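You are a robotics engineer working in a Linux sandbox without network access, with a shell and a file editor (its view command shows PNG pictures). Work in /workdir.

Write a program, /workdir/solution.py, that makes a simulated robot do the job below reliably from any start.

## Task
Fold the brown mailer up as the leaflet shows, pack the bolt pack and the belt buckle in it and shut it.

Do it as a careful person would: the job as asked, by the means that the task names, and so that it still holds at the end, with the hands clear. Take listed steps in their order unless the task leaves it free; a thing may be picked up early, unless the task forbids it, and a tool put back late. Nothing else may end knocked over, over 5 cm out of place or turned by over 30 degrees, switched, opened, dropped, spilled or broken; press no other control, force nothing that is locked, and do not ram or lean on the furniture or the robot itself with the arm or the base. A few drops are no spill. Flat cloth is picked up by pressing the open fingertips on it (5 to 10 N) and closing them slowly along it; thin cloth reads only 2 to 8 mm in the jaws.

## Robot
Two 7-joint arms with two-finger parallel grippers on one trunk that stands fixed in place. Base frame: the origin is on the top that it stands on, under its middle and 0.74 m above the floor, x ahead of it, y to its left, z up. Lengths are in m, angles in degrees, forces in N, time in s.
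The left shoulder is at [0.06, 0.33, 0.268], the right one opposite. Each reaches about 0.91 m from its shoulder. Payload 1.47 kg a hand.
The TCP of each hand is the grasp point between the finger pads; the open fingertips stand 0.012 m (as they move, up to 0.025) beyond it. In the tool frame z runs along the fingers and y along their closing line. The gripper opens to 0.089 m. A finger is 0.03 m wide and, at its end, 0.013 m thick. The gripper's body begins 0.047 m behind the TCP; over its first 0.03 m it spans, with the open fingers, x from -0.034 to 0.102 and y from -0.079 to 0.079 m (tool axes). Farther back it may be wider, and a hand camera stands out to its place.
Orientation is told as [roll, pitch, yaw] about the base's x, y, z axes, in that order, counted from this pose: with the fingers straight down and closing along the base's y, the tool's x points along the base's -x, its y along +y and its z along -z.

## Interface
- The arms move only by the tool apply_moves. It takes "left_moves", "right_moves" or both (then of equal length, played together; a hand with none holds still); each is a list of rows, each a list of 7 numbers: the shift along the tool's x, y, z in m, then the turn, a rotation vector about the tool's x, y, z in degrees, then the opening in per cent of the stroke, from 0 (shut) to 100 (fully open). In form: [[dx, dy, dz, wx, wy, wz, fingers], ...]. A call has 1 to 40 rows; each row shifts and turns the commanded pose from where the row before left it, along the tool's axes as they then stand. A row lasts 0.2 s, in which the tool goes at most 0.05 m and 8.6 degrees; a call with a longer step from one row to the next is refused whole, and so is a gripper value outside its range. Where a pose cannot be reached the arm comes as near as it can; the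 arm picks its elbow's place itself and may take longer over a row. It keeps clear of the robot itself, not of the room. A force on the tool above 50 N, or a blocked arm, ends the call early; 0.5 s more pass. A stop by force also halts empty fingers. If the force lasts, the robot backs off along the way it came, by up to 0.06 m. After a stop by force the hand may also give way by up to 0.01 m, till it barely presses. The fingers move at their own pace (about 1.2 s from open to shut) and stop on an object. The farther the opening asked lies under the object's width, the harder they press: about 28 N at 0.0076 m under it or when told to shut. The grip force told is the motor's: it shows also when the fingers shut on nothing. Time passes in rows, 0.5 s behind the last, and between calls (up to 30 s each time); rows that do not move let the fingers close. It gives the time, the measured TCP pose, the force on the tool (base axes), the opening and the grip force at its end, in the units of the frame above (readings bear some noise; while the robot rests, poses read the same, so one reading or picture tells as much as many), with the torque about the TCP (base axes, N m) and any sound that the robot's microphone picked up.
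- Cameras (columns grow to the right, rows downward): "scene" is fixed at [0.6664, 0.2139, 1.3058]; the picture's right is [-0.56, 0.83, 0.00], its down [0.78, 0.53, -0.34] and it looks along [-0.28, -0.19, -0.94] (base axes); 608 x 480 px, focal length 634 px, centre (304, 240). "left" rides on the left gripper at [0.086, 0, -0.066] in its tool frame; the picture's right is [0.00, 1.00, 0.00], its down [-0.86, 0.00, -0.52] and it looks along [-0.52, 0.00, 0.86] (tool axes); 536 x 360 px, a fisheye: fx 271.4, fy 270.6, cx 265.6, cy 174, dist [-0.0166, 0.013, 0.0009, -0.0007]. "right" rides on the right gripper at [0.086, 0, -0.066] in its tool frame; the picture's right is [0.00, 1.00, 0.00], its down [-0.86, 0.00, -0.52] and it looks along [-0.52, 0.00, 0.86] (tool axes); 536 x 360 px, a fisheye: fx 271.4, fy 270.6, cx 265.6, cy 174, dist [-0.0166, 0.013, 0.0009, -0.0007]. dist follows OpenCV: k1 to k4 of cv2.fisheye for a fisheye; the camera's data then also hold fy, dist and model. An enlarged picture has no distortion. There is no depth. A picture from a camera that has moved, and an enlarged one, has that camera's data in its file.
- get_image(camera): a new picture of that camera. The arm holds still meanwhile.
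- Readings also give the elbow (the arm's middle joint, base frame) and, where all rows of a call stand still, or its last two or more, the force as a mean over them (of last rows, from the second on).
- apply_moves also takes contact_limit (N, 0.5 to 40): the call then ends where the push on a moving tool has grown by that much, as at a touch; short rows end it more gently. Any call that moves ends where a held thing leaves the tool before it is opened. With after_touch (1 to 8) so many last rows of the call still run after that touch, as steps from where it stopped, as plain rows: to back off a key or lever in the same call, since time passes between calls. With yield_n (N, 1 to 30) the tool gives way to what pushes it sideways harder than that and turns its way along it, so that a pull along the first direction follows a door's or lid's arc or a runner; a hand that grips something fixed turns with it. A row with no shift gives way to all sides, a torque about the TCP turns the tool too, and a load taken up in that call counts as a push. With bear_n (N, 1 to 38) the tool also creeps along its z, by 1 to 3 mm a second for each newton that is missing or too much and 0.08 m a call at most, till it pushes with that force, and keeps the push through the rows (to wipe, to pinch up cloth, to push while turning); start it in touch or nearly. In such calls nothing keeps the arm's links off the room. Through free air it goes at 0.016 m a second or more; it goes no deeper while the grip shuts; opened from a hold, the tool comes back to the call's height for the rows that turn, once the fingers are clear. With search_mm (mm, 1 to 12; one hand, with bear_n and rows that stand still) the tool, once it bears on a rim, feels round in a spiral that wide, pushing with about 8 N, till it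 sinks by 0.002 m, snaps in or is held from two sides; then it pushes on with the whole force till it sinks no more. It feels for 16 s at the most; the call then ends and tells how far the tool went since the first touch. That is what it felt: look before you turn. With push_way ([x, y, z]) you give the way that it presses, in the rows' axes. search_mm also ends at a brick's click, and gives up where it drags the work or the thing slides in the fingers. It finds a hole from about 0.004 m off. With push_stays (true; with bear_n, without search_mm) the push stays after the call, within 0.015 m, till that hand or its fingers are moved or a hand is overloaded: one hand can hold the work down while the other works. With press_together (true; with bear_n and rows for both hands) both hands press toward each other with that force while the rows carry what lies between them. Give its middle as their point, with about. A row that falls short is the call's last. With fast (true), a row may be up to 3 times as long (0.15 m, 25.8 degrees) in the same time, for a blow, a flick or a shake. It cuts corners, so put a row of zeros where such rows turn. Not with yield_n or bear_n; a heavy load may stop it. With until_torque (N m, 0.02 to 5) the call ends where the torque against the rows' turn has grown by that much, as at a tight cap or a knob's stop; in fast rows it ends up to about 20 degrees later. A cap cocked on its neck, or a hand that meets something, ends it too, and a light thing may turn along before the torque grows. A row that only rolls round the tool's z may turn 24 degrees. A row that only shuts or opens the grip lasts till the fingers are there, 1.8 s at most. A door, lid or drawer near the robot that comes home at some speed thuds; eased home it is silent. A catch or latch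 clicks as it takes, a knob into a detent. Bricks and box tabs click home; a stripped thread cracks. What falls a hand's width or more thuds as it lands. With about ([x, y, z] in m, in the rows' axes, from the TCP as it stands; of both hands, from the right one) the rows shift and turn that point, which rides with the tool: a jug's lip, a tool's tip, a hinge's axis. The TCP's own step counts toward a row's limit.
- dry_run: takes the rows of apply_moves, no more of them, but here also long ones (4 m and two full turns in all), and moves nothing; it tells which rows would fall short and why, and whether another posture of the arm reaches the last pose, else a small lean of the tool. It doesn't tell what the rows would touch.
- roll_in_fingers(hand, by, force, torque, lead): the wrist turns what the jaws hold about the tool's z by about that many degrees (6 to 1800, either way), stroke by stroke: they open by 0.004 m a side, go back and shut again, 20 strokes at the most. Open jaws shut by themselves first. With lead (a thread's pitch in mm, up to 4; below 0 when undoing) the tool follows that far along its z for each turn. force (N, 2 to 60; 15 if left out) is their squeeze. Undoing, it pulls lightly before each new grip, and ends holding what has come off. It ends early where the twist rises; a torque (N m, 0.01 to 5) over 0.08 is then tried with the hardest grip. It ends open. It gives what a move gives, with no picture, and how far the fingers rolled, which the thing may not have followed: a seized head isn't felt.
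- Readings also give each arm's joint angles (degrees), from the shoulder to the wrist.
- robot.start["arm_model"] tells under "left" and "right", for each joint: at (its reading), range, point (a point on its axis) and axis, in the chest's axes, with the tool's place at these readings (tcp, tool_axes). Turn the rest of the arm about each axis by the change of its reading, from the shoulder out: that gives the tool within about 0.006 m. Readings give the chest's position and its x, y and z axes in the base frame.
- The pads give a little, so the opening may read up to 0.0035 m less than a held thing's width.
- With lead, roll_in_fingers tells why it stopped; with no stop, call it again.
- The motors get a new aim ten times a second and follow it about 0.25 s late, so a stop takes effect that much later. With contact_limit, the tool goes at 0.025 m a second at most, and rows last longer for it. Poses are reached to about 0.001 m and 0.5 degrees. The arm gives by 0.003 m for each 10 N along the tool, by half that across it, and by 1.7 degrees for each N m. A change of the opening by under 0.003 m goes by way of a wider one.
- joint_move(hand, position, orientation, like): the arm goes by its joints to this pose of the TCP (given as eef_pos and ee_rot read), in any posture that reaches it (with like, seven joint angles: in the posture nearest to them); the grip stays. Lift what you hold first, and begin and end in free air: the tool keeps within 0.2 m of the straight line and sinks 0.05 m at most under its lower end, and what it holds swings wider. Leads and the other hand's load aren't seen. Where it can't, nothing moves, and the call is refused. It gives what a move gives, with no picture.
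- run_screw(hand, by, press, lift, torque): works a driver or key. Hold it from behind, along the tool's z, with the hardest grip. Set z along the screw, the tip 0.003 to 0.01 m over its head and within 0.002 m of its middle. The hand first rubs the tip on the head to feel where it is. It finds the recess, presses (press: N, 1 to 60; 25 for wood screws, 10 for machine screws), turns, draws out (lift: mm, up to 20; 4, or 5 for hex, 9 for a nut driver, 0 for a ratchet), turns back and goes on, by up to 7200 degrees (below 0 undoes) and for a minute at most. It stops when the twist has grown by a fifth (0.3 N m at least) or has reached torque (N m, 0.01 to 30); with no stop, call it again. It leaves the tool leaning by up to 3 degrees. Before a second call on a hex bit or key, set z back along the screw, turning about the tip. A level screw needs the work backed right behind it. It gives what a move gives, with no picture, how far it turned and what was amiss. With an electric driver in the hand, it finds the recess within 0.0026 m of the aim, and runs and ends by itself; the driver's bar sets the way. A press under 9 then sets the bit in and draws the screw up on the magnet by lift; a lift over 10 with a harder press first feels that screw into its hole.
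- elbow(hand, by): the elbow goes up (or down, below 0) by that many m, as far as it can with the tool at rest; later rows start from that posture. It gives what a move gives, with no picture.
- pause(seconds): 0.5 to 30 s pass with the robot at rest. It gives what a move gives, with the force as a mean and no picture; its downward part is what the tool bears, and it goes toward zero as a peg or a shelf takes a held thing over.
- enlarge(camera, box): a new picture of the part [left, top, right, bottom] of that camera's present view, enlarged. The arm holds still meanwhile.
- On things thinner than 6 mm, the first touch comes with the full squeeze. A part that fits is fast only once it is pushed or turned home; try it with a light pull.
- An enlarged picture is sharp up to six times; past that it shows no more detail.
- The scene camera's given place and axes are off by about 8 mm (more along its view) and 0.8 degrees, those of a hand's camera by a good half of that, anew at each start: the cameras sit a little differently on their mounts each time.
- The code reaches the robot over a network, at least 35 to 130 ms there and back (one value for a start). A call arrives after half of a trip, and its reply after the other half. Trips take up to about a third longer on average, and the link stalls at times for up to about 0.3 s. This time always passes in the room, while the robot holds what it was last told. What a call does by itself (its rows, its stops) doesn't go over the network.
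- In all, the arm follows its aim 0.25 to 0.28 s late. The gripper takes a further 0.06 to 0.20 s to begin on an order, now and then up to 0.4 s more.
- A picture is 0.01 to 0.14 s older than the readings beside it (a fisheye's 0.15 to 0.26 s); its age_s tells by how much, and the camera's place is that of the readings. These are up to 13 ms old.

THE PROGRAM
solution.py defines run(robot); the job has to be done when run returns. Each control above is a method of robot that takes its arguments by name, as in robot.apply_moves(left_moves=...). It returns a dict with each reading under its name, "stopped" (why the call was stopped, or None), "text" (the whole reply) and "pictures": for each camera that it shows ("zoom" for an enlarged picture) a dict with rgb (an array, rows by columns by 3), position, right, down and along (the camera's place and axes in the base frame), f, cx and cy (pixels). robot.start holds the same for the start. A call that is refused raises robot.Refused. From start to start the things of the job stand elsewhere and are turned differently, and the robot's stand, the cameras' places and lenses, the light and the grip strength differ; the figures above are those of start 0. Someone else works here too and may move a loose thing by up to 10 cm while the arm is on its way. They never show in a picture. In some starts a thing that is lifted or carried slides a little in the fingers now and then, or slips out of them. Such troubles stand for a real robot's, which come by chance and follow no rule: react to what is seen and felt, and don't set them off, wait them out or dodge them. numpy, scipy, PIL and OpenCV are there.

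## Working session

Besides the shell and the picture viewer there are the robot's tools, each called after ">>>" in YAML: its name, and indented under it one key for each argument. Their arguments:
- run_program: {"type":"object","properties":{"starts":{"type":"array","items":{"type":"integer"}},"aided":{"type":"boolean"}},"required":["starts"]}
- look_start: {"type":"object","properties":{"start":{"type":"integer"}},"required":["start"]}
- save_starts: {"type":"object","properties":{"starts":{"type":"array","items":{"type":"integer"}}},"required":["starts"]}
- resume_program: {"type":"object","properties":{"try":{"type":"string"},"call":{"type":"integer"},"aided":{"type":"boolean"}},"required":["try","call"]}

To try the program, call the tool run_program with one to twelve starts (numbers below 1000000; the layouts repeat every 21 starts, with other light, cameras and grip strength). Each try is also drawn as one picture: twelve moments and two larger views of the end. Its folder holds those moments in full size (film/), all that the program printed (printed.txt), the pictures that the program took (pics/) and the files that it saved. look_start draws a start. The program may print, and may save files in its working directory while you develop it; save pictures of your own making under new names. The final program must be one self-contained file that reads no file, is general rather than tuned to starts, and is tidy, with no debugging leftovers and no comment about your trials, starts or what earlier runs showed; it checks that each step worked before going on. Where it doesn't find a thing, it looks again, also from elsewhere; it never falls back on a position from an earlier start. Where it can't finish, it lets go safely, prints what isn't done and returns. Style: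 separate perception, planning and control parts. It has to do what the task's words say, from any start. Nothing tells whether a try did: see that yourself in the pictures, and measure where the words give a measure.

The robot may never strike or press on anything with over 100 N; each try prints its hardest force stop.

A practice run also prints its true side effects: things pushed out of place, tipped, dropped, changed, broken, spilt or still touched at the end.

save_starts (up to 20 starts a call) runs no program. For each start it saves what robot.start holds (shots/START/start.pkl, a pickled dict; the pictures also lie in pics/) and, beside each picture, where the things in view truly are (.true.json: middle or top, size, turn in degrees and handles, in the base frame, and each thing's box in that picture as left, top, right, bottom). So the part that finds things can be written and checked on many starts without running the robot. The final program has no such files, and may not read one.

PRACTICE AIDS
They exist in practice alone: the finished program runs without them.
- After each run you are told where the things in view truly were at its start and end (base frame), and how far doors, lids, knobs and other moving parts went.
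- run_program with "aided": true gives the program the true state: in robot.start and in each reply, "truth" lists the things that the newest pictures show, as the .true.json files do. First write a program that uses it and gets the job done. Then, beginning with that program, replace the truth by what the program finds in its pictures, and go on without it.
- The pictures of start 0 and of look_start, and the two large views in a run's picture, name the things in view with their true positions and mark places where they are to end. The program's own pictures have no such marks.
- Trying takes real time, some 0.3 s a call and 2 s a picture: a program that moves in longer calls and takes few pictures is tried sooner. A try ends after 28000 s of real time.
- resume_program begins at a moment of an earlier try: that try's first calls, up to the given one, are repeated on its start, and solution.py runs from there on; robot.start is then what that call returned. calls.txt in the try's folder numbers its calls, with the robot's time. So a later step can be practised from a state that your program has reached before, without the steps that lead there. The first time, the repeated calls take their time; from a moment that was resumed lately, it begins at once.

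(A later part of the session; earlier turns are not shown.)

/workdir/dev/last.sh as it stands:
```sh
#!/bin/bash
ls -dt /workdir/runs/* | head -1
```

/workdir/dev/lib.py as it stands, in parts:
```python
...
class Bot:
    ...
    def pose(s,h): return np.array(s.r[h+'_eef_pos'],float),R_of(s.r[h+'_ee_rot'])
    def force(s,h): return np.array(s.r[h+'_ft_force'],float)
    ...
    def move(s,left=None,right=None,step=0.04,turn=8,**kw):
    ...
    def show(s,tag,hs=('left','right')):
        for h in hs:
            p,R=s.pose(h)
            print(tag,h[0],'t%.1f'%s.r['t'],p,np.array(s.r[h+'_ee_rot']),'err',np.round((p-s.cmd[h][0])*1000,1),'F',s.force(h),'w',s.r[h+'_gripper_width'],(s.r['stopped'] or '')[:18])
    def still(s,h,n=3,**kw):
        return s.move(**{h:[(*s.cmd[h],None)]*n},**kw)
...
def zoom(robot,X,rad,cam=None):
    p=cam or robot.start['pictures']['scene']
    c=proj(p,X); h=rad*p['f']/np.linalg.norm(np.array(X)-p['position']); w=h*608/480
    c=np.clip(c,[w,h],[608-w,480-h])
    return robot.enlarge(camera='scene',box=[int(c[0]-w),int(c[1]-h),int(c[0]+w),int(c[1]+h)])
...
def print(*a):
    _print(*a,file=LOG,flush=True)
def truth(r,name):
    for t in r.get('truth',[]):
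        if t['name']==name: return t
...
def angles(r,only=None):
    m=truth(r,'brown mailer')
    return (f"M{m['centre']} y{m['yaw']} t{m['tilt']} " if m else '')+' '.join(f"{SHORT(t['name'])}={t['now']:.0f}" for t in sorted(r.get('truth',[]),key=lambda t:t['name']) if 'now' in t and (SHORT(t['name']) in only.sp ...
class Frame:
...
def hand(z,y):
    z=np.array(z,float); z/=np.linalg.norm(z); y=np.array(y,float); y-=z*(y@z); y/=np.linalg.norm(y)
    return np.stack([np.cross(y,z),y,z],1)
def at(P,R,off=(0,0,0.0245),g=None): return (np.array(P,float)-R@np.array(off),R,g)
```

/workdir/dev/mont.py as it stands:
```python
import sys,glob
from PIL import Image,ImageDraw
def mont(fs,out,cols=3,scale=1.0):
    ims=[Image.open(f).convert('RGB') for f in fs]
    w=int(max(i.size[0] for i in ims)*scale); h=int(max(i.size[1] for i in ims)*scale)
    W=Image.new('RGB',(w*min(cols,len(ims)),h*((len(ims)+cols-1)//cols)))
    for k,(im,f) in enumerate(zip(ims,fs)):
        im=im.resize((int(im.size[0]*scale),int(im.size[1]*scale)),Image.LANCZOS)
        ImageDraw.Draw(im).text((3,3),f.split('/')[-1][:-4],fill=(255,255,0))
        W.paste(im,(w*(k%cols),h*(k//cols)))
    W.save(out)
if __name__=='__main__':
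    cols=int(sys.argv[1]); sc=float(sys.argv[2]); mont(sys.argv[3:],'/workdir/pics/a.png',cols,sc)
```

>>> run_program:
  starts: [8]
  aided: true

```text
start 8: the program crashed; ended at 55 s after 8 calls; force stops 0; side effects: none; picture: runs/007_start8/film.png
truly, at the start (base frame, m): brown mailer middle [0.197, -0.045, 0.002], turned 60.0 degrees; bolt pack middle [0.203, -0.331, 0.009], turned -33.0 degrees; brown mailer inside top [0.194, -0.043, 0.003], turned 60.0 degrees; belt buckle middle [0.197, 0.354, 0.011], turned -173.0 degrees; brown mailer right inner wall middle [0.293, 0.124, 0.002], turned to 0.0 degrees (shut 90.0, open 0.0); brown mailer right front ear middle [0.33, 0.013, 0.002], turned to -0.0 degrees (shut 90.0, open 0.0); brown mailer right wall top middle [0.276, 0.094, 0.002], turned to 0.0 degrees (shut 90.0, open 0.0); brown mailer right outer wall middle [0.259, 0.064, 0.002], turned to -0.0 degrees (shut 90.0, open 0.0); brown mailer front wall middle [0.274, -0.088, 0.002], turned to 0.0 degrees (shut 90.0, open 0.0); brown mailer left front ear middle [0.216, -0.187, 0.002], turned to -0.0 degrees (shut 90.0, open 0.0); brown mailer right back ear middle [0.179, 0.098, 0.002], turned to -0.0 degrees (shut 90.0, open 0.0); brown mailer left outer wall middle [0.136, -0.153, 0.002], turned to -0.0 degrees (shut 90.0, open 0.0); brown mailer left wall top middle [0.118, -0.184, 0.002], turned to 0.0 degrees (shut 90.0, open 0.0); brown mailer back wall middle [0.121, -0.001, 0.002], turned to -0.0 degrees (shut 90.0, open 0.0); brown mailer right lid wing middle [0.097, 0.133, 0.002], turned to 0.0 degrees (shut 90.0, open 0.0); brown mailer left inner wall middle [0.101, -0.213, 0.002], turned to 0.0 degrees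 (shut 90.0, open 0.0)
truly, at the end (base frame, m): brown mailer middle [0.197, -0.045, 0.002], turned 60.0 degrees; bolt pack middle [0.203, -0.331, 0.009], turned -33.0 degrees; brown mailer inside top [0.194, -0.043, 0.003], turned 60.0 degrees; belt buckle middle [0.197, 0.354, 0.011], turned -173.0 degrees; brown mailer right inner wall middle [0.293, 0.124, 0.002], turned to 0.0 degrees (shut 90.0, open 0.0); brown mailer right wall top middle [0.276, 0.094, 0.002], turned to 0.0 degrees (shut 90.0, open 0.0); brown mailer right outer wall middle [0.259, 0.064, 0.002], turned to -0.0 degrees (shut 90.0, open 0.0); brown mailer right front ear middle [0.33, 0.013, 0.002], turned to -0.0 degrees (shut 90.0, open 0.0); brown mailer right back ear middle [0.179, 0.098, 0.002], turned to -0.0 degrees (shut 90.0, open 0.0); brown mailer right lid wing middle [0.097, 0.133, 0.002], turned to 0.0 degrees (shut 90.0, open 0.0); brown mailer front wall middle [0.274, -0.088, 0.002], turned to 0.0 degrees (shut 90.0, open 0.0); brown mailer back wall middle [0.121, -0.001, 0.002], turned to -0.0 degrees (shut 90.0, open 0.0); brown mailer left front ear middle [0.216, -0.187, 0.002], turned to -0.0 degrees (shut 90.0, open 0.0); brown mailer lid middle [0.046, 0.042, 0.002], turned to 0.0 degrees (shut 90.0, open 0.0); brown mailer left outer wall middle [0.136, -0.153, 0.002], turned to -0.0 degrees (shut 90.0, open 0.0); brown mailer left wall top middle [0.118, -0.184, 0.002], turned to 0.0 degrees (shut 90.0, open 0.0)
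truly, parts that move: brown mailer right inner wall turns from 90 (shut) to 0 (open) degrees: 0 at the start, 0 to 0 on the way, 0 at the end; brown mailer right front ear turns from 90 (shut) to 0 (open) degrees: -0 at the start, -0 to -0 on the way, -0 at the end; brown mailer right wall top turns from 90 (shut) to 0 (open) degrees: 0 at the start, 0 to 0 on the way, 0 at the end; brown mailer right outer wall turns from 90 (shut) to 0 (open) degrees: -0 at the start, -0 to -0 on the way, -0 at the end; brown mailer front wall turns from 90 (shut) to 0 (open) degrees: 0 at the start, 0 to 0 on the way, 0 at the end; brown mailer left front ear turns from 90 (shut) to 0 (open) degrees: -0 at the start, -0 to -0 on the way, -0 at the end; brown mailer right back ear turns from 90 (shut) to 0 (open) degrees: -0 at the start, -0 to -0 on the way, -0 at the end; brown mailer left outer wall turns from 90 (shut) to 0 (open) degrees: -0 at the start, -0 to -0 on the way, -0 at the end
Traceback (most recent call last):
  File "solution.py", line 101, in run
    b.move(left=[at(M.p(0.24,V,-0.005),Rw,E)],contact_limit=1.5,step=0.001); b.show('table')
    ~~~~~~^^^^^^^^^^^^^^^^^^^^^^^^^^^^^^^^^^^^^^^^^^^^^^^^^^^^^^^^^^^^^^^^^
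  File "solution.py", line 54, in move
    if getattr(s,'off',0) and getattr(s,'strict',1): raise RuntimeError('off')
                                                     ^^^^^^^^^^^^^^^^^^^^^^^^^
RuntimeError: off
```

```bash
cd /workdir; d=$(dev/last.sh); cat $d/log.txt; python3 dev/mont.py 4 0.6 $d/pics/*zoom.png
```

```text
   ! the left forearm leant on something, up to 28 N | stopped in row 3 (left hand): the arm was blocked (forearm on something outside); the commanded pose is now the measured one
pin l t3.5 [0.3687 0.1247 0.296 ] [ 0.4  0.1 -9.4] err [0.1 0.  0. ] F [-0.5  0.6 -0.5] w 0.0001 
pin r t3.5 [ 0.3527 -0.1632  0.2901] [ 3.  -0.4 -9. ] err [0. 0. 0.] F [-0.3  0.2 -0.1] w 0.0 
[42.1, -21.0, -7.0, 126.3, -2.9, 74.8, -153.1] [59.5, -33.2, -24.7, 134.5, -11.9, 74.1, -129.8]
   OFF ['left']Traceback (most recent call last):
  File "/workdir/dev/mont.py", line 13, in <module>
    cols=int(sys.argv[1]); sc=float(sys.argv[2]); mont(sys.argv[3:],'/workdir/pics/a.png',cols,sc)
                                                  ~~~~^^^^^^^^^^^^^^^^^^^^^^^^^^^^^^^^^^^^^^^^^^^^
  File "/workdir/dev/mont.py", line 4, in mont
    ims=[Image.open(f).convert('RGB') for f in fs]
         ~~~~~~~~~~^^^
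    fp = builtins.open(filename, "rb")
FileNotFoundError: [Errno 2] No such file or directory: '/workdir/runs/007_start8/pics/*zoom.png'
```

View /workdir/pics/a.png

```text
The path /workdir/pics/a.png does not exist. Please provide a valid path.
```

```bash
cd /workdir; d=$(dev/last.sh); python3 dev/mont.py 3 1.0 $d/film/01*.png shots/18/pics/000_scene.png shots/19/pics/000_scene.png; python3 -c "
import pickle
for i in range(20):
    s=pickle.load(open(f'shots/{i}/start.pkl','rb'))
    print(i,s['left_joint angles'],s['left_elbow'],s['right_joint angles'],s['right_elbow'])"
```

```text
0 [37.2, -23.6, -16.9, 130.4, -7.0, 72.4, -156.2] [0.012, 0.3848, 0.5583] [83.5, -19.3, -53.5, 127.1, -17.0, 65.6, -141.3] [0.0917, -0.4028, 0.5549]
1 [43.6, 2.2, 4.2, 96.7, -0.2, 81.1, -132.2] [0.1051, 0.2832, 0.5593] [-88.1, -15.1, -0.6, 114.0, -0.2, 81.2, 91.3] [0.0584, -0.3045, 0.5665]
2 [4.1, 9.6, 24.9, 100.8, -4.3, 70.5, -149.9] [0.152, 0.2998, 0.5467] [85.8, -46.3, -53.1, 122.1, -35.3, 90.1, -136.8] [0.0897, -0.5231, 0.4938]
3 [17.0, 25.9, 23.2, 81.0, -10.3, 75.2, -139.3] [0.2171, 0.2615, 0.5118] [-89.4, -15.0, 0.5, 122.9, 0.1, 72.1, 91.1] [0.0609, -0.3042, 0.5644]
4 [35.3, -10.1, 4.4, 113.4, 0.9, 76.5, -140.7] [0.0577, 0.3266, 0.5655] [-72.0, -15.1, 0.1, 121.8, 0.0, 73.4, 108.1] [0.0493, -0.3027, 0.5635]
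5 [15.8, 4.8, 19.8, 114.4, -1.9, 61.1, -143.6] [0.1257, 0.2911, 0.5594] [-75.3, -14.3, -0.5, 126.9, -0.1, 67.4, 104.2] [0.0548, -0.3077, 0.5638]
6 [34.8, 19.1, 14.0, 83.3, -4.6, 78.2, -131.0] [0.1717, 0.2378, 0.5298] [-89.6, -13.5, 0.7, 129.4, 0.2, 64.2, 91.0] [0.0608, -0.3126, 0.5642]
7 [41.8, -14.7, -4.1, 113.8, -1.1, 80.9, -142.0] [0.0443, 0.3486, 0.5658] [104.0, -40.1, -87.7, 105.3, -40.9, 79.7, -154.3] [0.1552, -0.4988, 0.4962]
8 [48.7, -16.1, -10.7, 119.9, -3.1, 76.0, -140.8] [0.0494, 0.3581, 0.5627] [62.4, -31.6, -24.8, 124.5, -12.8, 84.8, -137.9] [0.0273, -0.4384, 0.5441]
9 [-29.3, -17.4, 4.8, 122.9, 1.5, 74.4, 154.9] [0.0285, 0.3099, 0.5627] [33.9, 11.3, 8.2, 85.1, -1.6, 83.7, -137.8] [0.1463, -0.2632, 0.5429]
10 [26.0, 8.3, -0.1, 105.3, 0.0, 66.4, -154.1] [0.1454, 0.2903, 0.5497] [-71.2, -14.3, -0.9, 126.8, -0.2, 67.5, 108.1] [0.0503, -0.3114, 0.565]
11 [48.5, -34.2, -27.9, 131.8, -15.6, 79.5, -152.3] [-0.0094, 0.4415, 0.5377] [28.5, -2.1, 2.6, 118.2, 0.1, 63.9, -149.0] [0.0993, -0.3077, 0.5649]
12 [47.2, -28.4, -95.4, 89.6, -28.2, 87.7, 132.2] [0.0, 0.4699, 0.5248] [42.8, 2.1, 4.8, 97.2, -0.2, 80.7, -132.3] [0.1041, -0.2851, 0.5605]
13 [36.7, -24.0, -15.8, 123.2, -6.5, 80.1, -156.6] [0.0079, 0.3848, 0.5575] [58.1, -10.9, -28.9, 119.2, -5.6, 70.5, -148.5] [0.0757, -0.3535, 0.5638]
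14 [-27.0, -17.0, 10.3, 123.4, 3.1, 73.3, 161.9] [0.0336, 0.3045, 0.5639] [37.2, -8.1, 3.5, 117.4, 0.5, 70.7, -139.5] [0.0662, -0.3224, 0.5631]
15 [40.3, -10.9, -12.9, 117.6, -2.5, 73.0, -151.6] [0.064, 0.342, 0.5623] [80.7, -32.7, -48.1, 124.0, -24.2, 80.1, -138.1] [0.0751, -0.4637, 0.5335]
16 [-39.6, -17.8, -29.0, 117.4, -8.7, 78.4, 114.4] [0.0091, 0.3197, 0.5586] [5.5, 9.4, 28.3, 100.6, -4.7, 71.2, -145.0] [0.1528, -0.2963, 0.5511]
17 [1.3, 33.2, -89.1, 86.2, 33.3, 92.7, 94.1] [0.2223, 0.3809, 0.5163] [32.5, 10.8, 9.5, 93.9, -1.8, 75.4, -137.7] [0.1436, -0.2655, 0.5464]
18 [39.9, -21.8, -6.0, 126.1, -2.3, 75.6, -145.1] [0.0171, 0.3708, 0.5578] [99.9, -33.0, -85.1, 106.4, -33.6, 78.9, -156.9] [0.1358, -0.474, 0.5151]
19 [53.5, -44.5, -30.9, 129.9, -21.1, 90.2, -149.8] [-0.0202, 0.4879, 0.5102] [38.2, -7.1, 3.4, 113.7, 0.4, 73.3, -138.6] [0.0716, -0.3196, 0.5667]
```

View /workdir/pics/a.png

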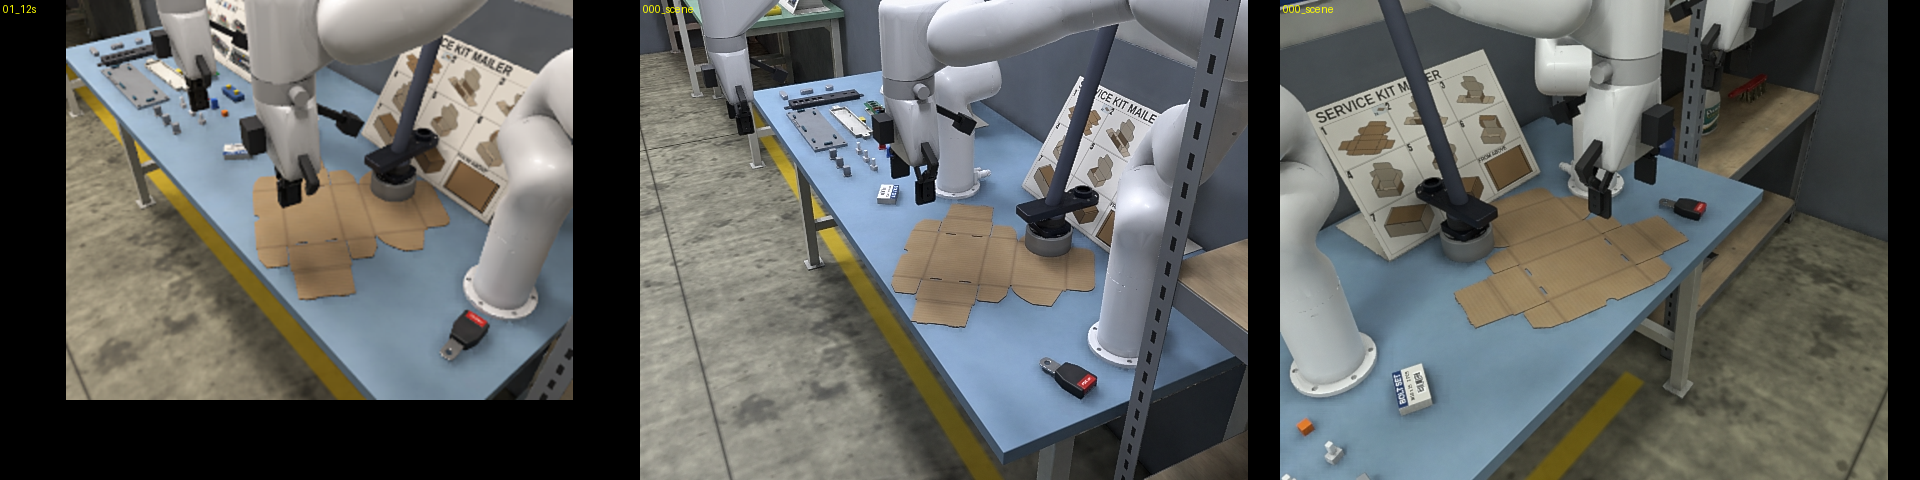

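>>> run_program:
  starts: [14]
  aided: true

```text
start 14: the program ran to its end; ended at 31 s after 19 calls; force stops 0; side effects: kit box is still touched; picture: runs/008_start14/film.png
truly, at the start (base frame, m): brown mailer middle [0.216, 0.062, 0.002], turned 71.0 degrees; bolt pack middle [0.129, -0.211, 0.009], turned -74.0 degrees; brown mailer inside top [0.213, 0.063, 0.003], turned 71.0 degrees; belt buckle middle [0.263, 0.376, 0.011], turned 87.0 degrees; brown mailer front wall middle [0.299, 0.033, 0.002], turned to 0.0 degrees (shut 90.0, open 0.0); brown mailer left front ear middle [0.261, -0.075, 0.002], turned to -0.0 degrees (shut 90.0, open 0.0); brown mailer right front ear middle [0.336, 0.142, 0.002], turned to -0.0 degrees (shut 90.0, open 0.0); brown mailer left outer wall middle [0.175, -0.056, 0.002], turned to -0.0 degrees (shut 90.0, open 0.0); brown mailer left wall top middle [0.164, -0.089, 0.002], turned to 0.0 degrees (shut 90.0, open 0.0); brown mailer left inner wall middle [0.153, -0.122, 0.002], turned to 0.0 degrees (shut 90.0, open 0.0); brown mailer right outer wall middle [0.257, 0.18, 0.002], turned to -0.0 degrees (shut 90.0, open 0.0); brown mailer right inner wall middle [0.28, 0.245, 0.002], turned to 0.0 degrees (shut 90.0, open 0.0); brown mailer right wall top middle [0.269, 0.213, 0.002], turned to 0.0 degrees (shut 90.0, open 0.0); brown mailer back wall middle [0.133, 0.091, 0.002], turned to -0.0 degrees (shut 90.0, open 0.0); brown mailer left back ear middle [0.097, -0.018, 0.002], turned to 0.0 degrees (shut 90.0, open 0.0); brown mailer right back ear middle [0.172, 0.199, 0.002], turned to 0.0 degrees (shut 90.0, open 0.0)
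truly, at the end (base frame, m): brown mailer middle [0.217, 0.064, 0.002], turned 71.0 degrees; bolt pack middle [0.129, -0.211, 0.009], turned -74.0 degrees; brown mailer inside top [0.213, 0.065, 0.003], turned 71.0 degrees; belt buckle middle [0.263, 0.376, 0.011], turned 87.0 degrees; brown mailer front wall middle [0.3, 0.035, 0.002], turned to 0.1 degrees (shut 90.0, open 0.0); brown mailer left outer wall middle [0.176, -0.054, 0.002], turned to 0.0 degrees (shut 90.0, open 0.0); brown mailer left front ear middle [0.262, -0.073, 0.002], turned to 0.0 degrees (shut 90.0, open 0.0); brown mailer back wall middle [0.134, 0.092, 0.002], turned to -0.0 degrees (shut 90.0, open 0.0); brown mailer right inner wall middle [0.28, 0.247, 0.002], turned to -0.0 degrees (shut 90.0, open 0.0); brown mailer left wall top middle [0.165, -0.087, 0.002], turned to -0.0 degrees (shut 90.0, open 0.0); brown mailer right wall top middle [0.269, 0.215, 0.002], turned to -0.0 degrees (shut 90.0, open 0.0); brown mailer left back ear middle [0.098, -0.017, 0.002], turned to 0.0 degrees (shut 90.0, open 0.0); brown mailer right front ear middle [0.336, 0.144, 0.002], turned to 0.0 degrees (shut 90.0, open 0.0); brown mailer right outer wall middle [0.258, 0.182, 0.002], turned to 0.0 degrees (shut 90.0, open 0.0); brown mailer left inner wall middle [0.154, -0.12, 0.002], turned to -0.0 degrees (shut 90.0, open 0.0); brown mailer right back ear middle [0.173, 0.201, 0.002], turned to 0.0 degrees (shut 90.0, open 0.0)
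truly, parts that move: brown mailer front wall turns from 90 (shut) to 0 (open) degrees: 0 at the start, 0 to 0.1 on the way, 0.1 at the end; brown mailer left front ear turns from 90 (shut) to 0 (open) degrees: -0 at the start, -0 to -0 on the way, 0 at the end; brown mailer right front ear turns from 90 (shut) to 0 (open) degrees: -0 at the start, -0 to -0 on the way, 0 at the end; brown mailer left outer wall turns from 90 (shut) to 0 (open) degrees: -0 at the start, -0 to -0 on the way, 0 at the end; brown mailer left wall top turns from 90 (shut) to 0 (open) degrees: 0 at the start, 0 to 0 on the way, -0 at the end; brown mailer left inner wall turns from 90 (shut) to 0 (open) degrees: 0 at the start, 0 to 0 on the way, -0 at the end; brown mailer right outer wall turns from 90 (shut) to 0 (open) degrees: -0 at the start, -0 to -0 on the way, 0 at the end; brown mailer right inner wall turns from 90 (shut) to 0 (open) degrees: 0 at the start, 0 to 0 on the way, -0 at the end
```

```bash
cd /workdir
d=$(dev/last.sh); cat $d/log.txt; python3 dev/mont.py 4 0.6 $d/pics/*zoom.png
```

```text
pin l t5.8 [0.3196 0.2855 0.0358] [  0.    0.1 -18.9] err [ 0.2 -0.   1.3] F [-0.1  0.3 -0.7] w 0.0001 
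pin r t5.8 [0.2378 0.0316 0.0271] [ 11.5  -0.2 -19. ] err [0. 0. 0.] F [-1.8 -3.4 13.7] w 0.0002 
[-13.6, -15.5, 28.3, 170.0, 17.6, 24.9, 158.8] [42.0, 8.5, 19.6, 152.5, -7.6, 8.1, -92.6]
table l t8.9 [0.32   0.2878 0.0245] [  0.    0.  -18.9] err [0. 0. 0.] F [0.1 0.2 0.6] w 0.0001 stopped in row 13 
table r t8.9 [0.2378 0.0317 0.0271] [ 11.5  -0.2 -19. ] err [0.  0.1 0. ] F [-1.4 -3.5 14. ] w 0.0002 stopped in row 13 
edge l t12.4 [0.3177 0.2796 0.0254] [  0.    0.  -18.9] err [0. 0. 0.] F [-0.4  1.9  2.7] w 0.0001 stopped in row 11 
edge r t12.4 [0.2379 0.0318 0.0271] [ 11.5  -0.2 -19. ] err [0.1 0.2 0. ] F [-0.9 -4.5 13.3] w 0.0002 stopped in row 11 
edge at [ 0.2309 -0.0253  0.0009]
a0 l t13.3 [0.3178 0.2789 0.0259] [  0.   -0.1 -19.3] err [0.7 0.1 0.8] F [-1.1  2.6  2.7] w 0.0001 
M[0.217, 0.063, 0.002] y71.0 t0 
a2 l t14.3 [0.3168 0.2793 0.0284] [  0.    0.1 -19.4] err [-0.2  0.8 -1. ] F [ 0.3 -0.3  0.1] w 0.0001 
M[0.217, 0.063, 0.002] y71.0 t0 
a5 l t15.3 [0.3167 0.2777 0.0351] [  0.    0.  -19.4] err [-0.1 -0.2 -0.7] F [ 0.2  0.  -0.5] w 0.0001 
M[0.217, 0.063, 0.002] y71.0 t0 
a10 l t16.5 [0.3163 0.2766 0.0455] [  0.    0.  -19.4] err [ 0.1  0.4 -0.9] F [-0.3  0.4  0.1] w 0.0001 
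M[0.217, 0.064, 0.002] y71.0 t0 
a20 l t18.3 [0.3135 0.2704 0.0659] [  0.    0.  -19.3] err [-0.5  0.6 -1.2] F [ 0.1 -0.3 -0.8] w 0.0001 
M[0.217, 0.064, 0.002] y71.0 t0 
a30 l t20.2 [0.3105 0.2608 0.085 ] [  0.    0.  -19.4] err [-0.   1.  -1.5] F [-0.6  0.5 -0.2] w 0.0001 
M[0.217, 0.064, 0.002] y71.0 t0 
a45 l t22.6 [0.3016 0.2395 0.1116] [  0.    0.  -19.4] err [-1.7  0.6 -0.4] F [ 1.  -0.3 -0.2] w 0.0001 
M[0.217, 0.064, 0.002] y71.0 t0 
a60 l t25.0 [0.2936 0.2132 0.1303] [  0.    0.  -19.4] err [-0.6  0.9 -1.2] F [ 0.1  0.  -0.1] w 0.0001 
M[0.217, 0.064, 0.002] y71.0 t0 
M[0.217, 0.064, 0.002] y71.0 t0 
M[0.217, 0.064, 0.002] y71.0 t0 
M[0.217, 0.064, 0.002] y71.0 t0 
```

View /workdir/pics/a.png

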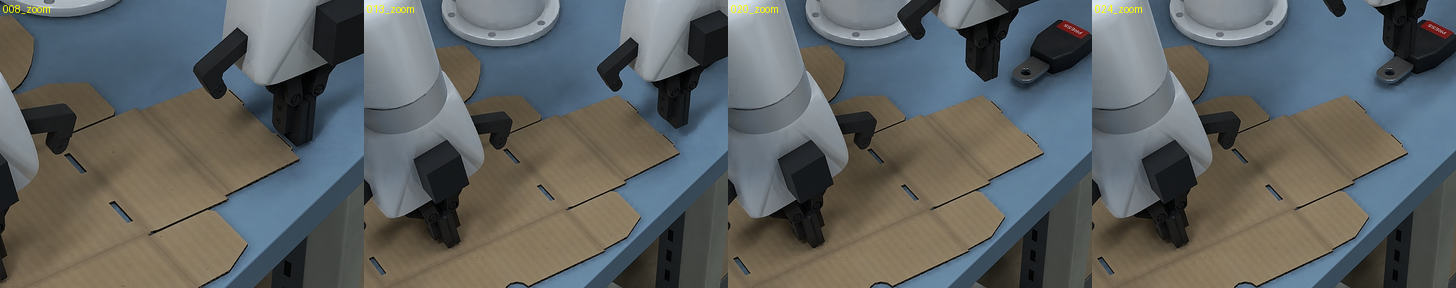

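```bash
cd /workdir
cat > dev/e3.py <<'EOF'
def run(robot):
    b=Bot(robot)
    m=truth(b.r,'brown mailer'); M=Frame(*m['centre'][:2],m['yaw'])
    Rp=M.R@hand((0.35,0,-1),(1,0,0))
    # left hand: pad of the outer finger on the front wall's edge
    Rw=M.R@hand((0,np.tan(np.radians(3)),-1),(0,-1,0))
    U=0.055; E=(0,0.0444,0.012)
    b.move(right=[at([0.35,-0.15,0.25],Rp,g=0),at(M.p(-0.06,0.0,0.15),Rp,g=0),at(M.p(-0.06,0.0,0.008),Rp)],left=[at([0.42,0.25,0.25],Rw,E,g=100),at(M.p(U,-0.128,0.1),Rw,E),at(M.p(U,-0.128,0.01),Rw,E)])
    b.still('right',5,bear_n=20,push_stays=True); b.show('pin')
    print(b.r['left_joint angles'],b.r['right_joint angles'])
    for pre in(0.001,0.002,0.003,0.005):
        m=truth(b.r,'brown mailer'); M=Frame(*m['centre'][:2],m['yaw'])
        b.move(left=[at(M.p(U,-0.128,0.008),Rw,E)])
        b.move(left=[at(M.p(U,-0.128,-0.005),Rw,E)],contact_limit=1.5,step=0.001); b.show('table',['left'])
        z=(b.pose('left')[0]+Rw@np.array(E))[2]+0.0003
        b.move(left=[at(M.p(U,-0.11,z),Rw,E)],contact_limit=3,step=0.001); b.show('edge',['left'])
        p=M.R.T@(b.pose('left')[0]+Rw@np.array(E)-M.o); print('edge at',p)
        L=-p[1]-0.0565-pre
        for a in(0,5,10,20,30):
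            t=np.radians(a)
            b.move(left=[at(M.p(U,-0.0565-L*np.cos(t),z+L*np.sin(t)),Rw,E)],step=0.002); print(a,M.R.T@b.force('left'),angles(b.r))
        if truth(b.r,'brown mailer front wall')['now']>10: break
        b.move(left=[at(M.p(U,-0.128,0.03),Rw,E)])
    else: return
    zoom(robot,M.p(0,-0.05,0.03),0.12)
    m=truth(b.r,'brown mailer'); M=Frame(*m['centre'][:2],m['yaw'])
    def push(a,r=0.05):
        t=np.radians(a); return at(M.p(U,-0.0565-r*np.cos(t)-0.0015,0.0015+r*np.sin(t)),Rw,E)
    b.move(left=[at(M.p(U,-0.0565-0.062*np.cos(np.radians(a)),0.001+0.06*np.sin(np.radians(a))),Rw,E) for a in(40,50,60)],step=0.003); print(M.R.T@b.force('left'),angles(b.r))
    for a,back in((70,None),(80,None),(90,40),(100,None),(110,50),(120,None),(130,60),(150,70)):
        b.move(left=[push(a)],step=0.006); r=robot.pause(seconds=1); print(a,M.R.T@np.array(r['left_ft_force']),angles(r))
        if back:
            b.move(left=[push(a-20),push(back)],step=0.006); print('  back',angles(b.r)); r=robot.pause(seconds=5); print('  5s',angles(r))
    zoom(robot,M.p(0,-0.05,0.03),0.12)
    r=robot.pause(seconds=30); print('  30s',angles(r))
EOF
cat dev/lib.py dev/e3.py > solution.py; rm pics/a.png
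```

```text
(no output)
```

>>> run_program:
  starts: [14]
  aided: true

```text
start 14: the program ran to its end; ended at 64 s after 38 calls; force stops 0; side effects: kit box is still touched; picture: runs/009_start14/film.png
truly, at the start (base frame, m): brown mailer middle [0.216, 0.062, 0.002], turned 71.0 degrees; bolt pack middle [0.129, -0.211, 0.009], turned -74.0 degrees; brown mailer inside top [0.213, 0.063, 0.003], turned 71.0 degrees; belt buckle middle [0.263, 0.376, 0.011], turned 87.0 degrees; brown mailer front wall middle [0.299, 0.033, 0.002], turned to 0.0 degrees (shut 90.0, open 0.0); brown mailer left front ear middle [0.261, -0.075, 0.002], turned to -0.0 degrees (shut 90.0, open 0.0); brown mailer right front ear middle [0.336, 0.142, 0.002], turned to -0.0 degrees (shut 90.0, open 0.0); brown mailer left outer wall middle [0.175, -0.056, 0.002], turned to -0.0 degrees (shut 90.0, open 0.0); brown mailer left wall top middle [0.164, -0.089, 0.002], turned to 0.0 degrees (shut 90.0, open 0.0); brown mailer left inner wall middle [0.153, -0.122, 0.002], turned to 0.0 degrees (shut 90.0, open 0.0); brown mailer right outer wall middle [0.257, 0.18, 0.002], turned to -0.0 degrees (shut 90.0, open 0.0); brown mailer right inner wall middle [0.28, 0.245, 0.002], turned to 0.0 degrees (shut 90.0, open 0.0); brown mailer right wall top middle [0.269, 0.213, 0.002], turned to 0.0 degrees (shut 90.0, open 0.0); brown mailer back wall middle [0.133, 0.091, 0.002], turned to -0.0 degrees (shut 90.0, open 0.0); brown mailer left back ear middle [0.097, -0.018, 0.002], turned to 0.0 degrees (shut 90.0, open 0.0); brown mailer right back ear middle [0.172, 0.199, 0.002], turned to 0.0 degrees (shut 90.0, open 0.0)
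truly, at the end (base frame, m): brown mailer middle [0.215, 0.066, 0.002], turned 72.0 degrees; bolt pack middle [0.129, -0.211, 0.009], turned -74.0 degrees; brown mailer inside top [0.211, 0.067, 0.003], turned 72.0 degrees; belt buckle middle [0.263, 0.376, 0.011], turned 87.0 degrees; brown mailer left outer wall middle [0.177, -0.054, 0.002], turned to 0.0 degrees (shut 90.0, open 0.0); brown mailer front wall middle [0.298, 0.039, 0.002], turned to 0.0 degrees (shut 90.0, open 0.0); brown mailer right front ear middle [0.332, 0.149, 0.002], turned to -0.0 degrees (shut 90.0, open 0.0); brown mailer left wall top middle [0.167, -0.087, 0.002], turned to -0.0 degrees (shut 90.0, open 0.0); brown mailer left back ear middle [0.097, -0.018, 0.002], turned to 0.0 degrees (shut 90.0, open 0.0); brown mailer left front ear middle [0.263, -0.07, 0.002], turned to 0.0 degrees (shut 90.0, open 0.0); brown mailer back wall middle [0.131, 0.092, 0.002], turned to 0.0 degrees (shut 90.0, open 0.0); brown mailer right outer wall middle [0.252, 0.185, 0.002], turned to 0.0 degrees (shut 90.0, open 0.0); brown mailer left inner wall middle [0.156, -0.119, 0.002], turned to -0.0 degrees (shut 90.0, open 0.0); brown mailer right wall top middle [0.263, 0.218, 0.002], turned to -0.0 degrees (shut 90.0, open 0.0); brown mailer right inner wall middle [0.273, 0.251, 0.002], turned to -0.0 degrees (shut 90.0, open 0.0); brown mailer left lid wing middle [0.016, 0.018, 0.002], turned to 0.0 degrees (shut 90.0, open 0.0)
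truly, parts that move: brown mailer front wall turns from 90 (shut) to 0 (open) degrees: 0 at the start, 0 to 9 on the way, 0 at the end; brown mailer left front ear turns from 90 (shut) to 0 (open) degrees: -0 at the start, -0 to -0 on the way, 0 at the end; brown mailer right front ear turns from 90 (shut) to 0 (open) degrees: -0 at the start, -0 to -0 on the way, -0 at the end; brown mailer left outer wall turns from 90 (shut) to 0 (open) degrees: -0 at the start, -0 to -0 on the way, 0 at the end; brown mailer left wall top turns from 90 (shut) to 0 (open) degrees: 0 at the start, 0 to 0 on the way, -0 at the end; brown mailer left inner wall turns from 90 (shut) to 0 (open) degrees: 0 at the start, 0 to 0 on the way, -0 at the end; brown mailer right outer wall turns from 90 (shut) to 0 (open) degrees: -0 at the start, -0 to -0 on the way, 0 at the end; brown mailer right inner wall turns from 90 (shut) to 0 (open) degrees: 0 at the start, 0 to 0 on the way, -0 at the end
```

```bash
cd /workdir; d=$(dev/last.sh); cat $d/log.txt; python3 dev/mont.py 3 0.7 $d/film/05*.png $d/pics/*zoom.png
```

```text
   ! right hand out of reach, approached as far as the arm can: row 2 (row 2: joint 7 at its end (1 is at the shoulder); short by 0.0 m and 0.0 degrees)
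pin l t7.2 [0.313  0.0867 0.0245] [  -2.8   -0.1 -108.9] err [-0.6  0.1  0.2] F [-0.7 -0.5 -0.2] w 0.089 
pin r t7.2 [0.1944 0.0011 0.0268] [ 19.5   0.  -18.9] err [0. 0. 0.] F [-0.1 -3.6 15. ] w 0.0 
[7.9, 5.7, 34.4, 151.4, -4.3, 26.6, 117.2] [59.2, 7.0, 23.6, 153.7, 95.6, -6.5, -175.6]
table l t10.7 [0.315  0.0872 0.0149] [  -2.8   -0.1 -108.9] err [0. 0. 0.] F [ 0.3  0.3 -0.3] w 0.089 stopped in row 10 
edge l t13.9 [0.3057 0.09   0.0154] [  -3.2    0.1 -108.9] err [0. 0. 0.] F [-0.2 -0.3 -0.1] w 0.089 stopped in row 13 
edge at [ 0.0544 -0.1188  0.0011]
0 [-1.8322 -0.2078  0.5   ] M[0.217, 0.063, 0.002] y71.0 t0 
5 [-0.0946 -0.0326 -0.9   ] M[0.216, 0.064, 0.002] y71.0 t0 fw=1
10 [-0.1008  0.5999  1.1   ] M[0.216, 0.064, 0.002] y71.0 t0 fw=1
20 [-0.2899  0.5348  0.2   ] M[0.216, 0.064, 0.002] y71.0 t0 fw=1
30 [-0.2868  0.2185 -0.2   ] M[0.216, 0.064, 0.002] y71.0 t0 fw=1
table l t24.7 [0.3136 0.0889 0.0147] [  -2.8    0.  -109. ] err [0. 0. 0.] F [0.4 0.3 0.4] w 0.089 stopped in row 10 
edge l t27.8 [0.305  0.0912 0.0157] [  -2.9    0.  -109. ] err [0. 0. 0.] F [ 0.1 -0.4  0.1] w 0.089 stopped in row 13 
edge at [ 0.0547 -0.119   0.0014]
0 [-1.677  -3.1157  0.    ] M[0.216, 0.064, 0.002] y72.0 t0 fw=1
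5 [-0.6601 -3.6117 -1.5   ] M[0.216, 0.065, 0.002] y72.0 t0 fw=5
10 [0.124  0.2542 0.    ] M[0.215, 0.065, 0.002] y72.0 t0 
20 [-0.5116  0.5642 -0.4   ] M[0.215, 0.065, 0.002] y72.0 t0 
30 [-0.124  -0.2542  0.8   ] M[0.215, 0.065, 0.002] y72.0 t0 
table l t38.9 [0.3131 0.0924 0.015 ] [  -3.    0. -109.] err [0. 0. 0.] F [ 0.5 -0.5 -0.3] w 0.089 stopped in row 9 (
edge l t41.8 [0.3048 0.0951 0.0166] [  -3.1    0.  -108.9] err [0. 0. 0.] F [ 1.2  0.3 -0.2] w 0.089 stopped in row 12 
edge at [ 0.0556 -0.1198  0.0023]
0 [ 2.1181 -4.2537  0.5   ] M[0.215, 0.065, 0.002] y72.0 t0 
5 [ 0.2232 -3.923  -0.7   ] M[0.215, 0.065, 0.002] y72.0 t0 fw=4
10 [ 1.5832 -3.9017 -0.8   ] M[0.215, 0.066, 0.002] y72.0 t0 fw=9
20 [ 0.5991 -0.2259  0.6   ] M[0.215, 0.066, 0.002] y72.0 t0 
30 [-0.0642 -0.126   0.3   ] M[0.215, 0.066, 0.002] y72.0 t0 
table l t52.9 [0.3127 0.0932 0.0149] [  -2.9    0.  -109.3] err [0. 0. 0.] F [ 0.2 -0.1  0.4] w 0.089 stopped in row 9 (
edge l t56.3 [0.3019 0.0967 0.0169] [  -2.4   -0.1 -109.2] err [0. 0. 0.] F [-0.3  0.5  2.8] w 0.0893 stopped in row 14 
edge at [ 0.0553 -0.1169  0.0026]
0 [ 1.3669 -3.236   5.8   ] M[0.215, 0.066, 0.002] y72.0 t0 
5 [-0.7014 -0.7536  1.3   ] M[0.215, 0.066, 0.002] y72.0 t0 
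10 [-0.3471  0.0975  0.2   ] M[0.215, 0.066, 0.002] y72.0 t0 
20 [-0.7251  0.2901 -0.7   ] M[0.215, 0.066, 0.002] y72.0 t0 
30 [-0.0855  1.234  -0.5   ] M[0.215, 0.066, 0.002] y72.0 t0 Traceback (most recent call last):
  File "/workdir/dev/mont.py", line 13, in <module>
    cols=int(sys.argv[1]); sc=float(sys.argv[2]); mont(sys.argv[3:],'/workdir/pics/a.png',cols,sc)
                                                  ~~~~^^^^^^^^^^^^^^^^^^^^^^^^^^^^^^^^^^^^^^^^^^^^
  File "/workdir/dev/mont.py", line 4, in mont
    ims=[Image.open(f).convert('RGB') for f in fs]
         ~~~~~~~~~~^^^
    fp = builtins.open(filename, "rb")
FileNotFoundError: [Errno 2] No such file or directory: '/workdir/runs/009_start14/pics/*zoom.png'
```

```bash
cd /workdir
cat > dev/e3.py <<'EOF'
def run(robot):
    b=Bot(robot)
    m=truth(b.r,'brown mailer'); M=Frame(*m['centre'][:2],m['yaw'])
    Rp=M.R@hand((0.25,0,-1),(1,0,0))
    Rw=M.R@hand((0,np.tan(np.radians(25)),-1),(0,-1,0))
    U=0.07; E=(0,0.0444,0.012)
    b.move(right=[at([0.35,-0.15,0.25],Rp,g=0),at(M.p(-0.065,0.0,0.15),Rp,g=0),at(M.p(-0.065,0.0,0.008),Rp)],left=[at([0.45,0.25,0.25],Rw,E,g=100),at(M.p(U,-0.13,0.1),Rw,E),at(M.p(U,-0.13,0.02),Rw,E)])
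    b.still('right',5,bear_n=20,push_stays=True); b.show('pin')
    print(b.r['left_joint angles'],b.r['right_joint angles'])
    b.move(left=[at(M.p(U,-0.127,-0.012),Rw,E),at(M.p(U,-0.1135,-0.012),Rw,E)],step=0.005); b.show('under',['left'])
    f0=np.array(robot.pause(seconds=4)['left_ft_force'])
    def push(a):
        m=truth(b.r,'brown mailer'); M=Frame(*m['centre'][:2],m['yaw'])
        t=np.radians(a); r=0.0565 if a<30 else 0.05
        if a<=60: 
            c=np.array([-0.063*np.cos(t),0.063*np.sin(t)])+0.013*np.array([np.sin(np.radians(25)),-np.cos(np.radians(25))])
            return at(M.p(U,-0.0565+c[0],c[1]),Rw,E)
        return at(M.p(U,-0.0565-0.05*np.cos(t)-0.0015*np.sin(t),0.0015+0.05*np.sin(t)),Rw,E)
    A=0
    for a,back in((5,None),(10,None),(20,0),(30,None),(40,0),(50,None),(60,10),(75,None),(90,30),(105,None),(120,50),(140,65)):
        b.move(left=[push(x) for x in np.linspace(A,a,int((a-A)/10)+2)[1:]],step=0.005); r=robot.pause(seconds=4); print(a,np.round(M.R.T@(np.array(r['left_ft_force'])-f0),2),angles(r)); A=a
        if back is not None:
            b.move(left=[push(x) for x in np.linspace(a,back,6)],step=0.006); print('  back',angles(b.r)); r=robot.pause(seconds=5); print('  5s',angles(r)); A=back
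        if a==75: zoom(robot,M.p(0,-0.05,0.03),0.12)
    zoom(robot,M.p(0,-0.05,0.03),0.12)
    r=robot.pause(seconds=30); print('  30s',angles(r))
EOF
cat dev/lib.py dev/e3.py > solution.py
```

```text
(no output)
```

>>> run_program:
  starts: [11]
  aided: true

```text
start 11: the program ran to its end; ended at 144 s after 43 calls; force stops 0; side effects: none; picture: runs/010_start11/film.png
truly, at the start (base frame, m): brown mailer middle [0.238, 0.043, 0.002], turned 63.0 degrees; bolt pack middle [0.139, -0.243, 0.009], turned 129.0 degrees; brown mailer inside top [0.234, 0.045, 0.003], turned 63.0 degrees; belt buckle middle [0.179, 0.375, 0.011], turned -35.0 degrees; brown mailer front wall middle [0.316, 0.003, 0.002], turned to 0.0 degrees (shut 90.0, open 0.0); brown mailer left front ear middle [0.262, -0.099, 0.002], turned to -0.0 degrees (shut 90.0, open 0.0); brown mailer right inner wall middle [0.326, 0.216, 0.002], turned to 0.0 degrees (shut 90.0, open 0.0); brown mailer right wall top middle [0.311, 0.185, 0.002], turned to 0.0 degrees (shut 90.0, open 0.0); brown mailer right front ear middle [0.367, 0.106, 0.002], turned to -0.0 degrees (shut 90.0, open 0.0); brown mailer right outer wall middle [0.295, 0.154, 0.002], turned to -0.0 degrees (shut 90.0, open 0.0); brown mailer right back ear middle [0.213, 0.185, 0.002], turned to 0.0 degrees (shut 90.0, open 0.0); brown mailer left outer wall middle [0.181, -0.068, 0.002], turned to -0.0 degrees (shut 90.0, open 0.0); brown mailer left wall top middle [0.165, -0.099, 0.002], turned to 0.0 degrees (shut 90.0, open 0.0); brown mailer left inner wall middle [0.149, -0.13, 0.002], turned to 0.0 degrees (shut 90.0, open 0.0); brown mailer right lid wing middle [0.13, 0.217, 0.002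], turned to 0.0 degrees (shut 90.0, open 0.0); brown mailer back wall middle [0.159, 0.083, 0.002], turned to -0.0 degrees (shut 90.0, open 0.0)
truly, at the end (base frame, m): brown mailer middle [0.238, 0.043, 0.002], turned 63.0 degrees; bolt pack middle [0.139, -0.243, 0.009], turned 129.0 degrees; brown mailer inside top [0.234, 0.045, 0.003], turned 63.0 degrees; belt buckle middle [0.179, 0.375, 0.011], turned -35.0 degrees; brown mailer front wall middle [0.316, 0.003, 0.002], turned to 0.0 degrees (shut 90.0, open 0.0); brown mailer left front ear middle [0.262, -0.099, 0.002], turned to -0.0 degrees (shut 90.0, open 0.0); brown mailer right inner wall middle [0.326, 0.216, 0.002], turned to 0.0 degrees (shut 90.0, open 0.0); brown mailer right wall top middle [0.311, 0.185, 0.002], turned to 0.0 degrees (shut 90.0, open 0.0); brown mailer right front ear middle [0.367, 0.106, 0.002], turned to -0.0 degrees (shut 90.0, open 0.0); brown mailer right outer wall middle [0.295, 0.154, 0.002], turned to -0.0 degrees (shut 90.0, open 0.0); brown mailer left outer wall middle [0.181, -0.068, 0.002], turned to -0.0 degrees (shut 90.0, open 0.0); brown mailer right back ear middle [0.213, 0.185, 0.002], turned to 0.0 degrees (shut 90.0, open 0.0); brown mailer left wall top middle [0.165, -0.099, 0.002], turned to 0.0 degrees (shut 90.0, open 0.0); brown mailer left inner wall middle [0.149, -0.13, 0.002], turned to 0.0 degrees (shut 90.0, open 0.0); brown mailer right lid wing middle [0.13, 0.217, 0.002], turned to 0.0 degrees (shut 90.0, open 0.0); brown mailer back wall middle [0.159, 0.083, 0.002], turned to -0.0 degrees (shut 90.0, open 0.0)
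truly, parts that move: brown mailer front wall turns from 90 (shut) to 0 (open) degrees: 0 at the start, 0 to 0 on the way, 0 at the end; brown mailer left front ear turns from 90 (shut) to 0 (open) degrees: -0 at the start, -0 to -0 on the way, -0 at the end; brown mailer right inner wall turns from 90 (shut) to 0 (open) degrees: 0 at the start, 0 to 0 on the way, 0 at the end; brown mailer right wall top turns from 90 (shut) to 0 (open) degrees: 0 at the start, 0 to 0 on the way, 0 at the end; brown mailer right front ear turns from 90 (shut) to 0 (open) degrees: -0 at the start, -0 to -0 on the way, -0 at the end; brown mailer right outer wall turns from 90 (shut) to 0 (open) degrees: -0 at the start, -0 to -0 on the way, -0 at the end; brown mailer right back ear turns from 90 (shut) to 0 (open) degrees: 0 at the start, 0 to 0 on the way, 0 at the end; brown mailer left outer wall turns from 90 (shut) to 0 (open) degrees: -0 at the start, -0 to -0 on the way, -0 at the end
```

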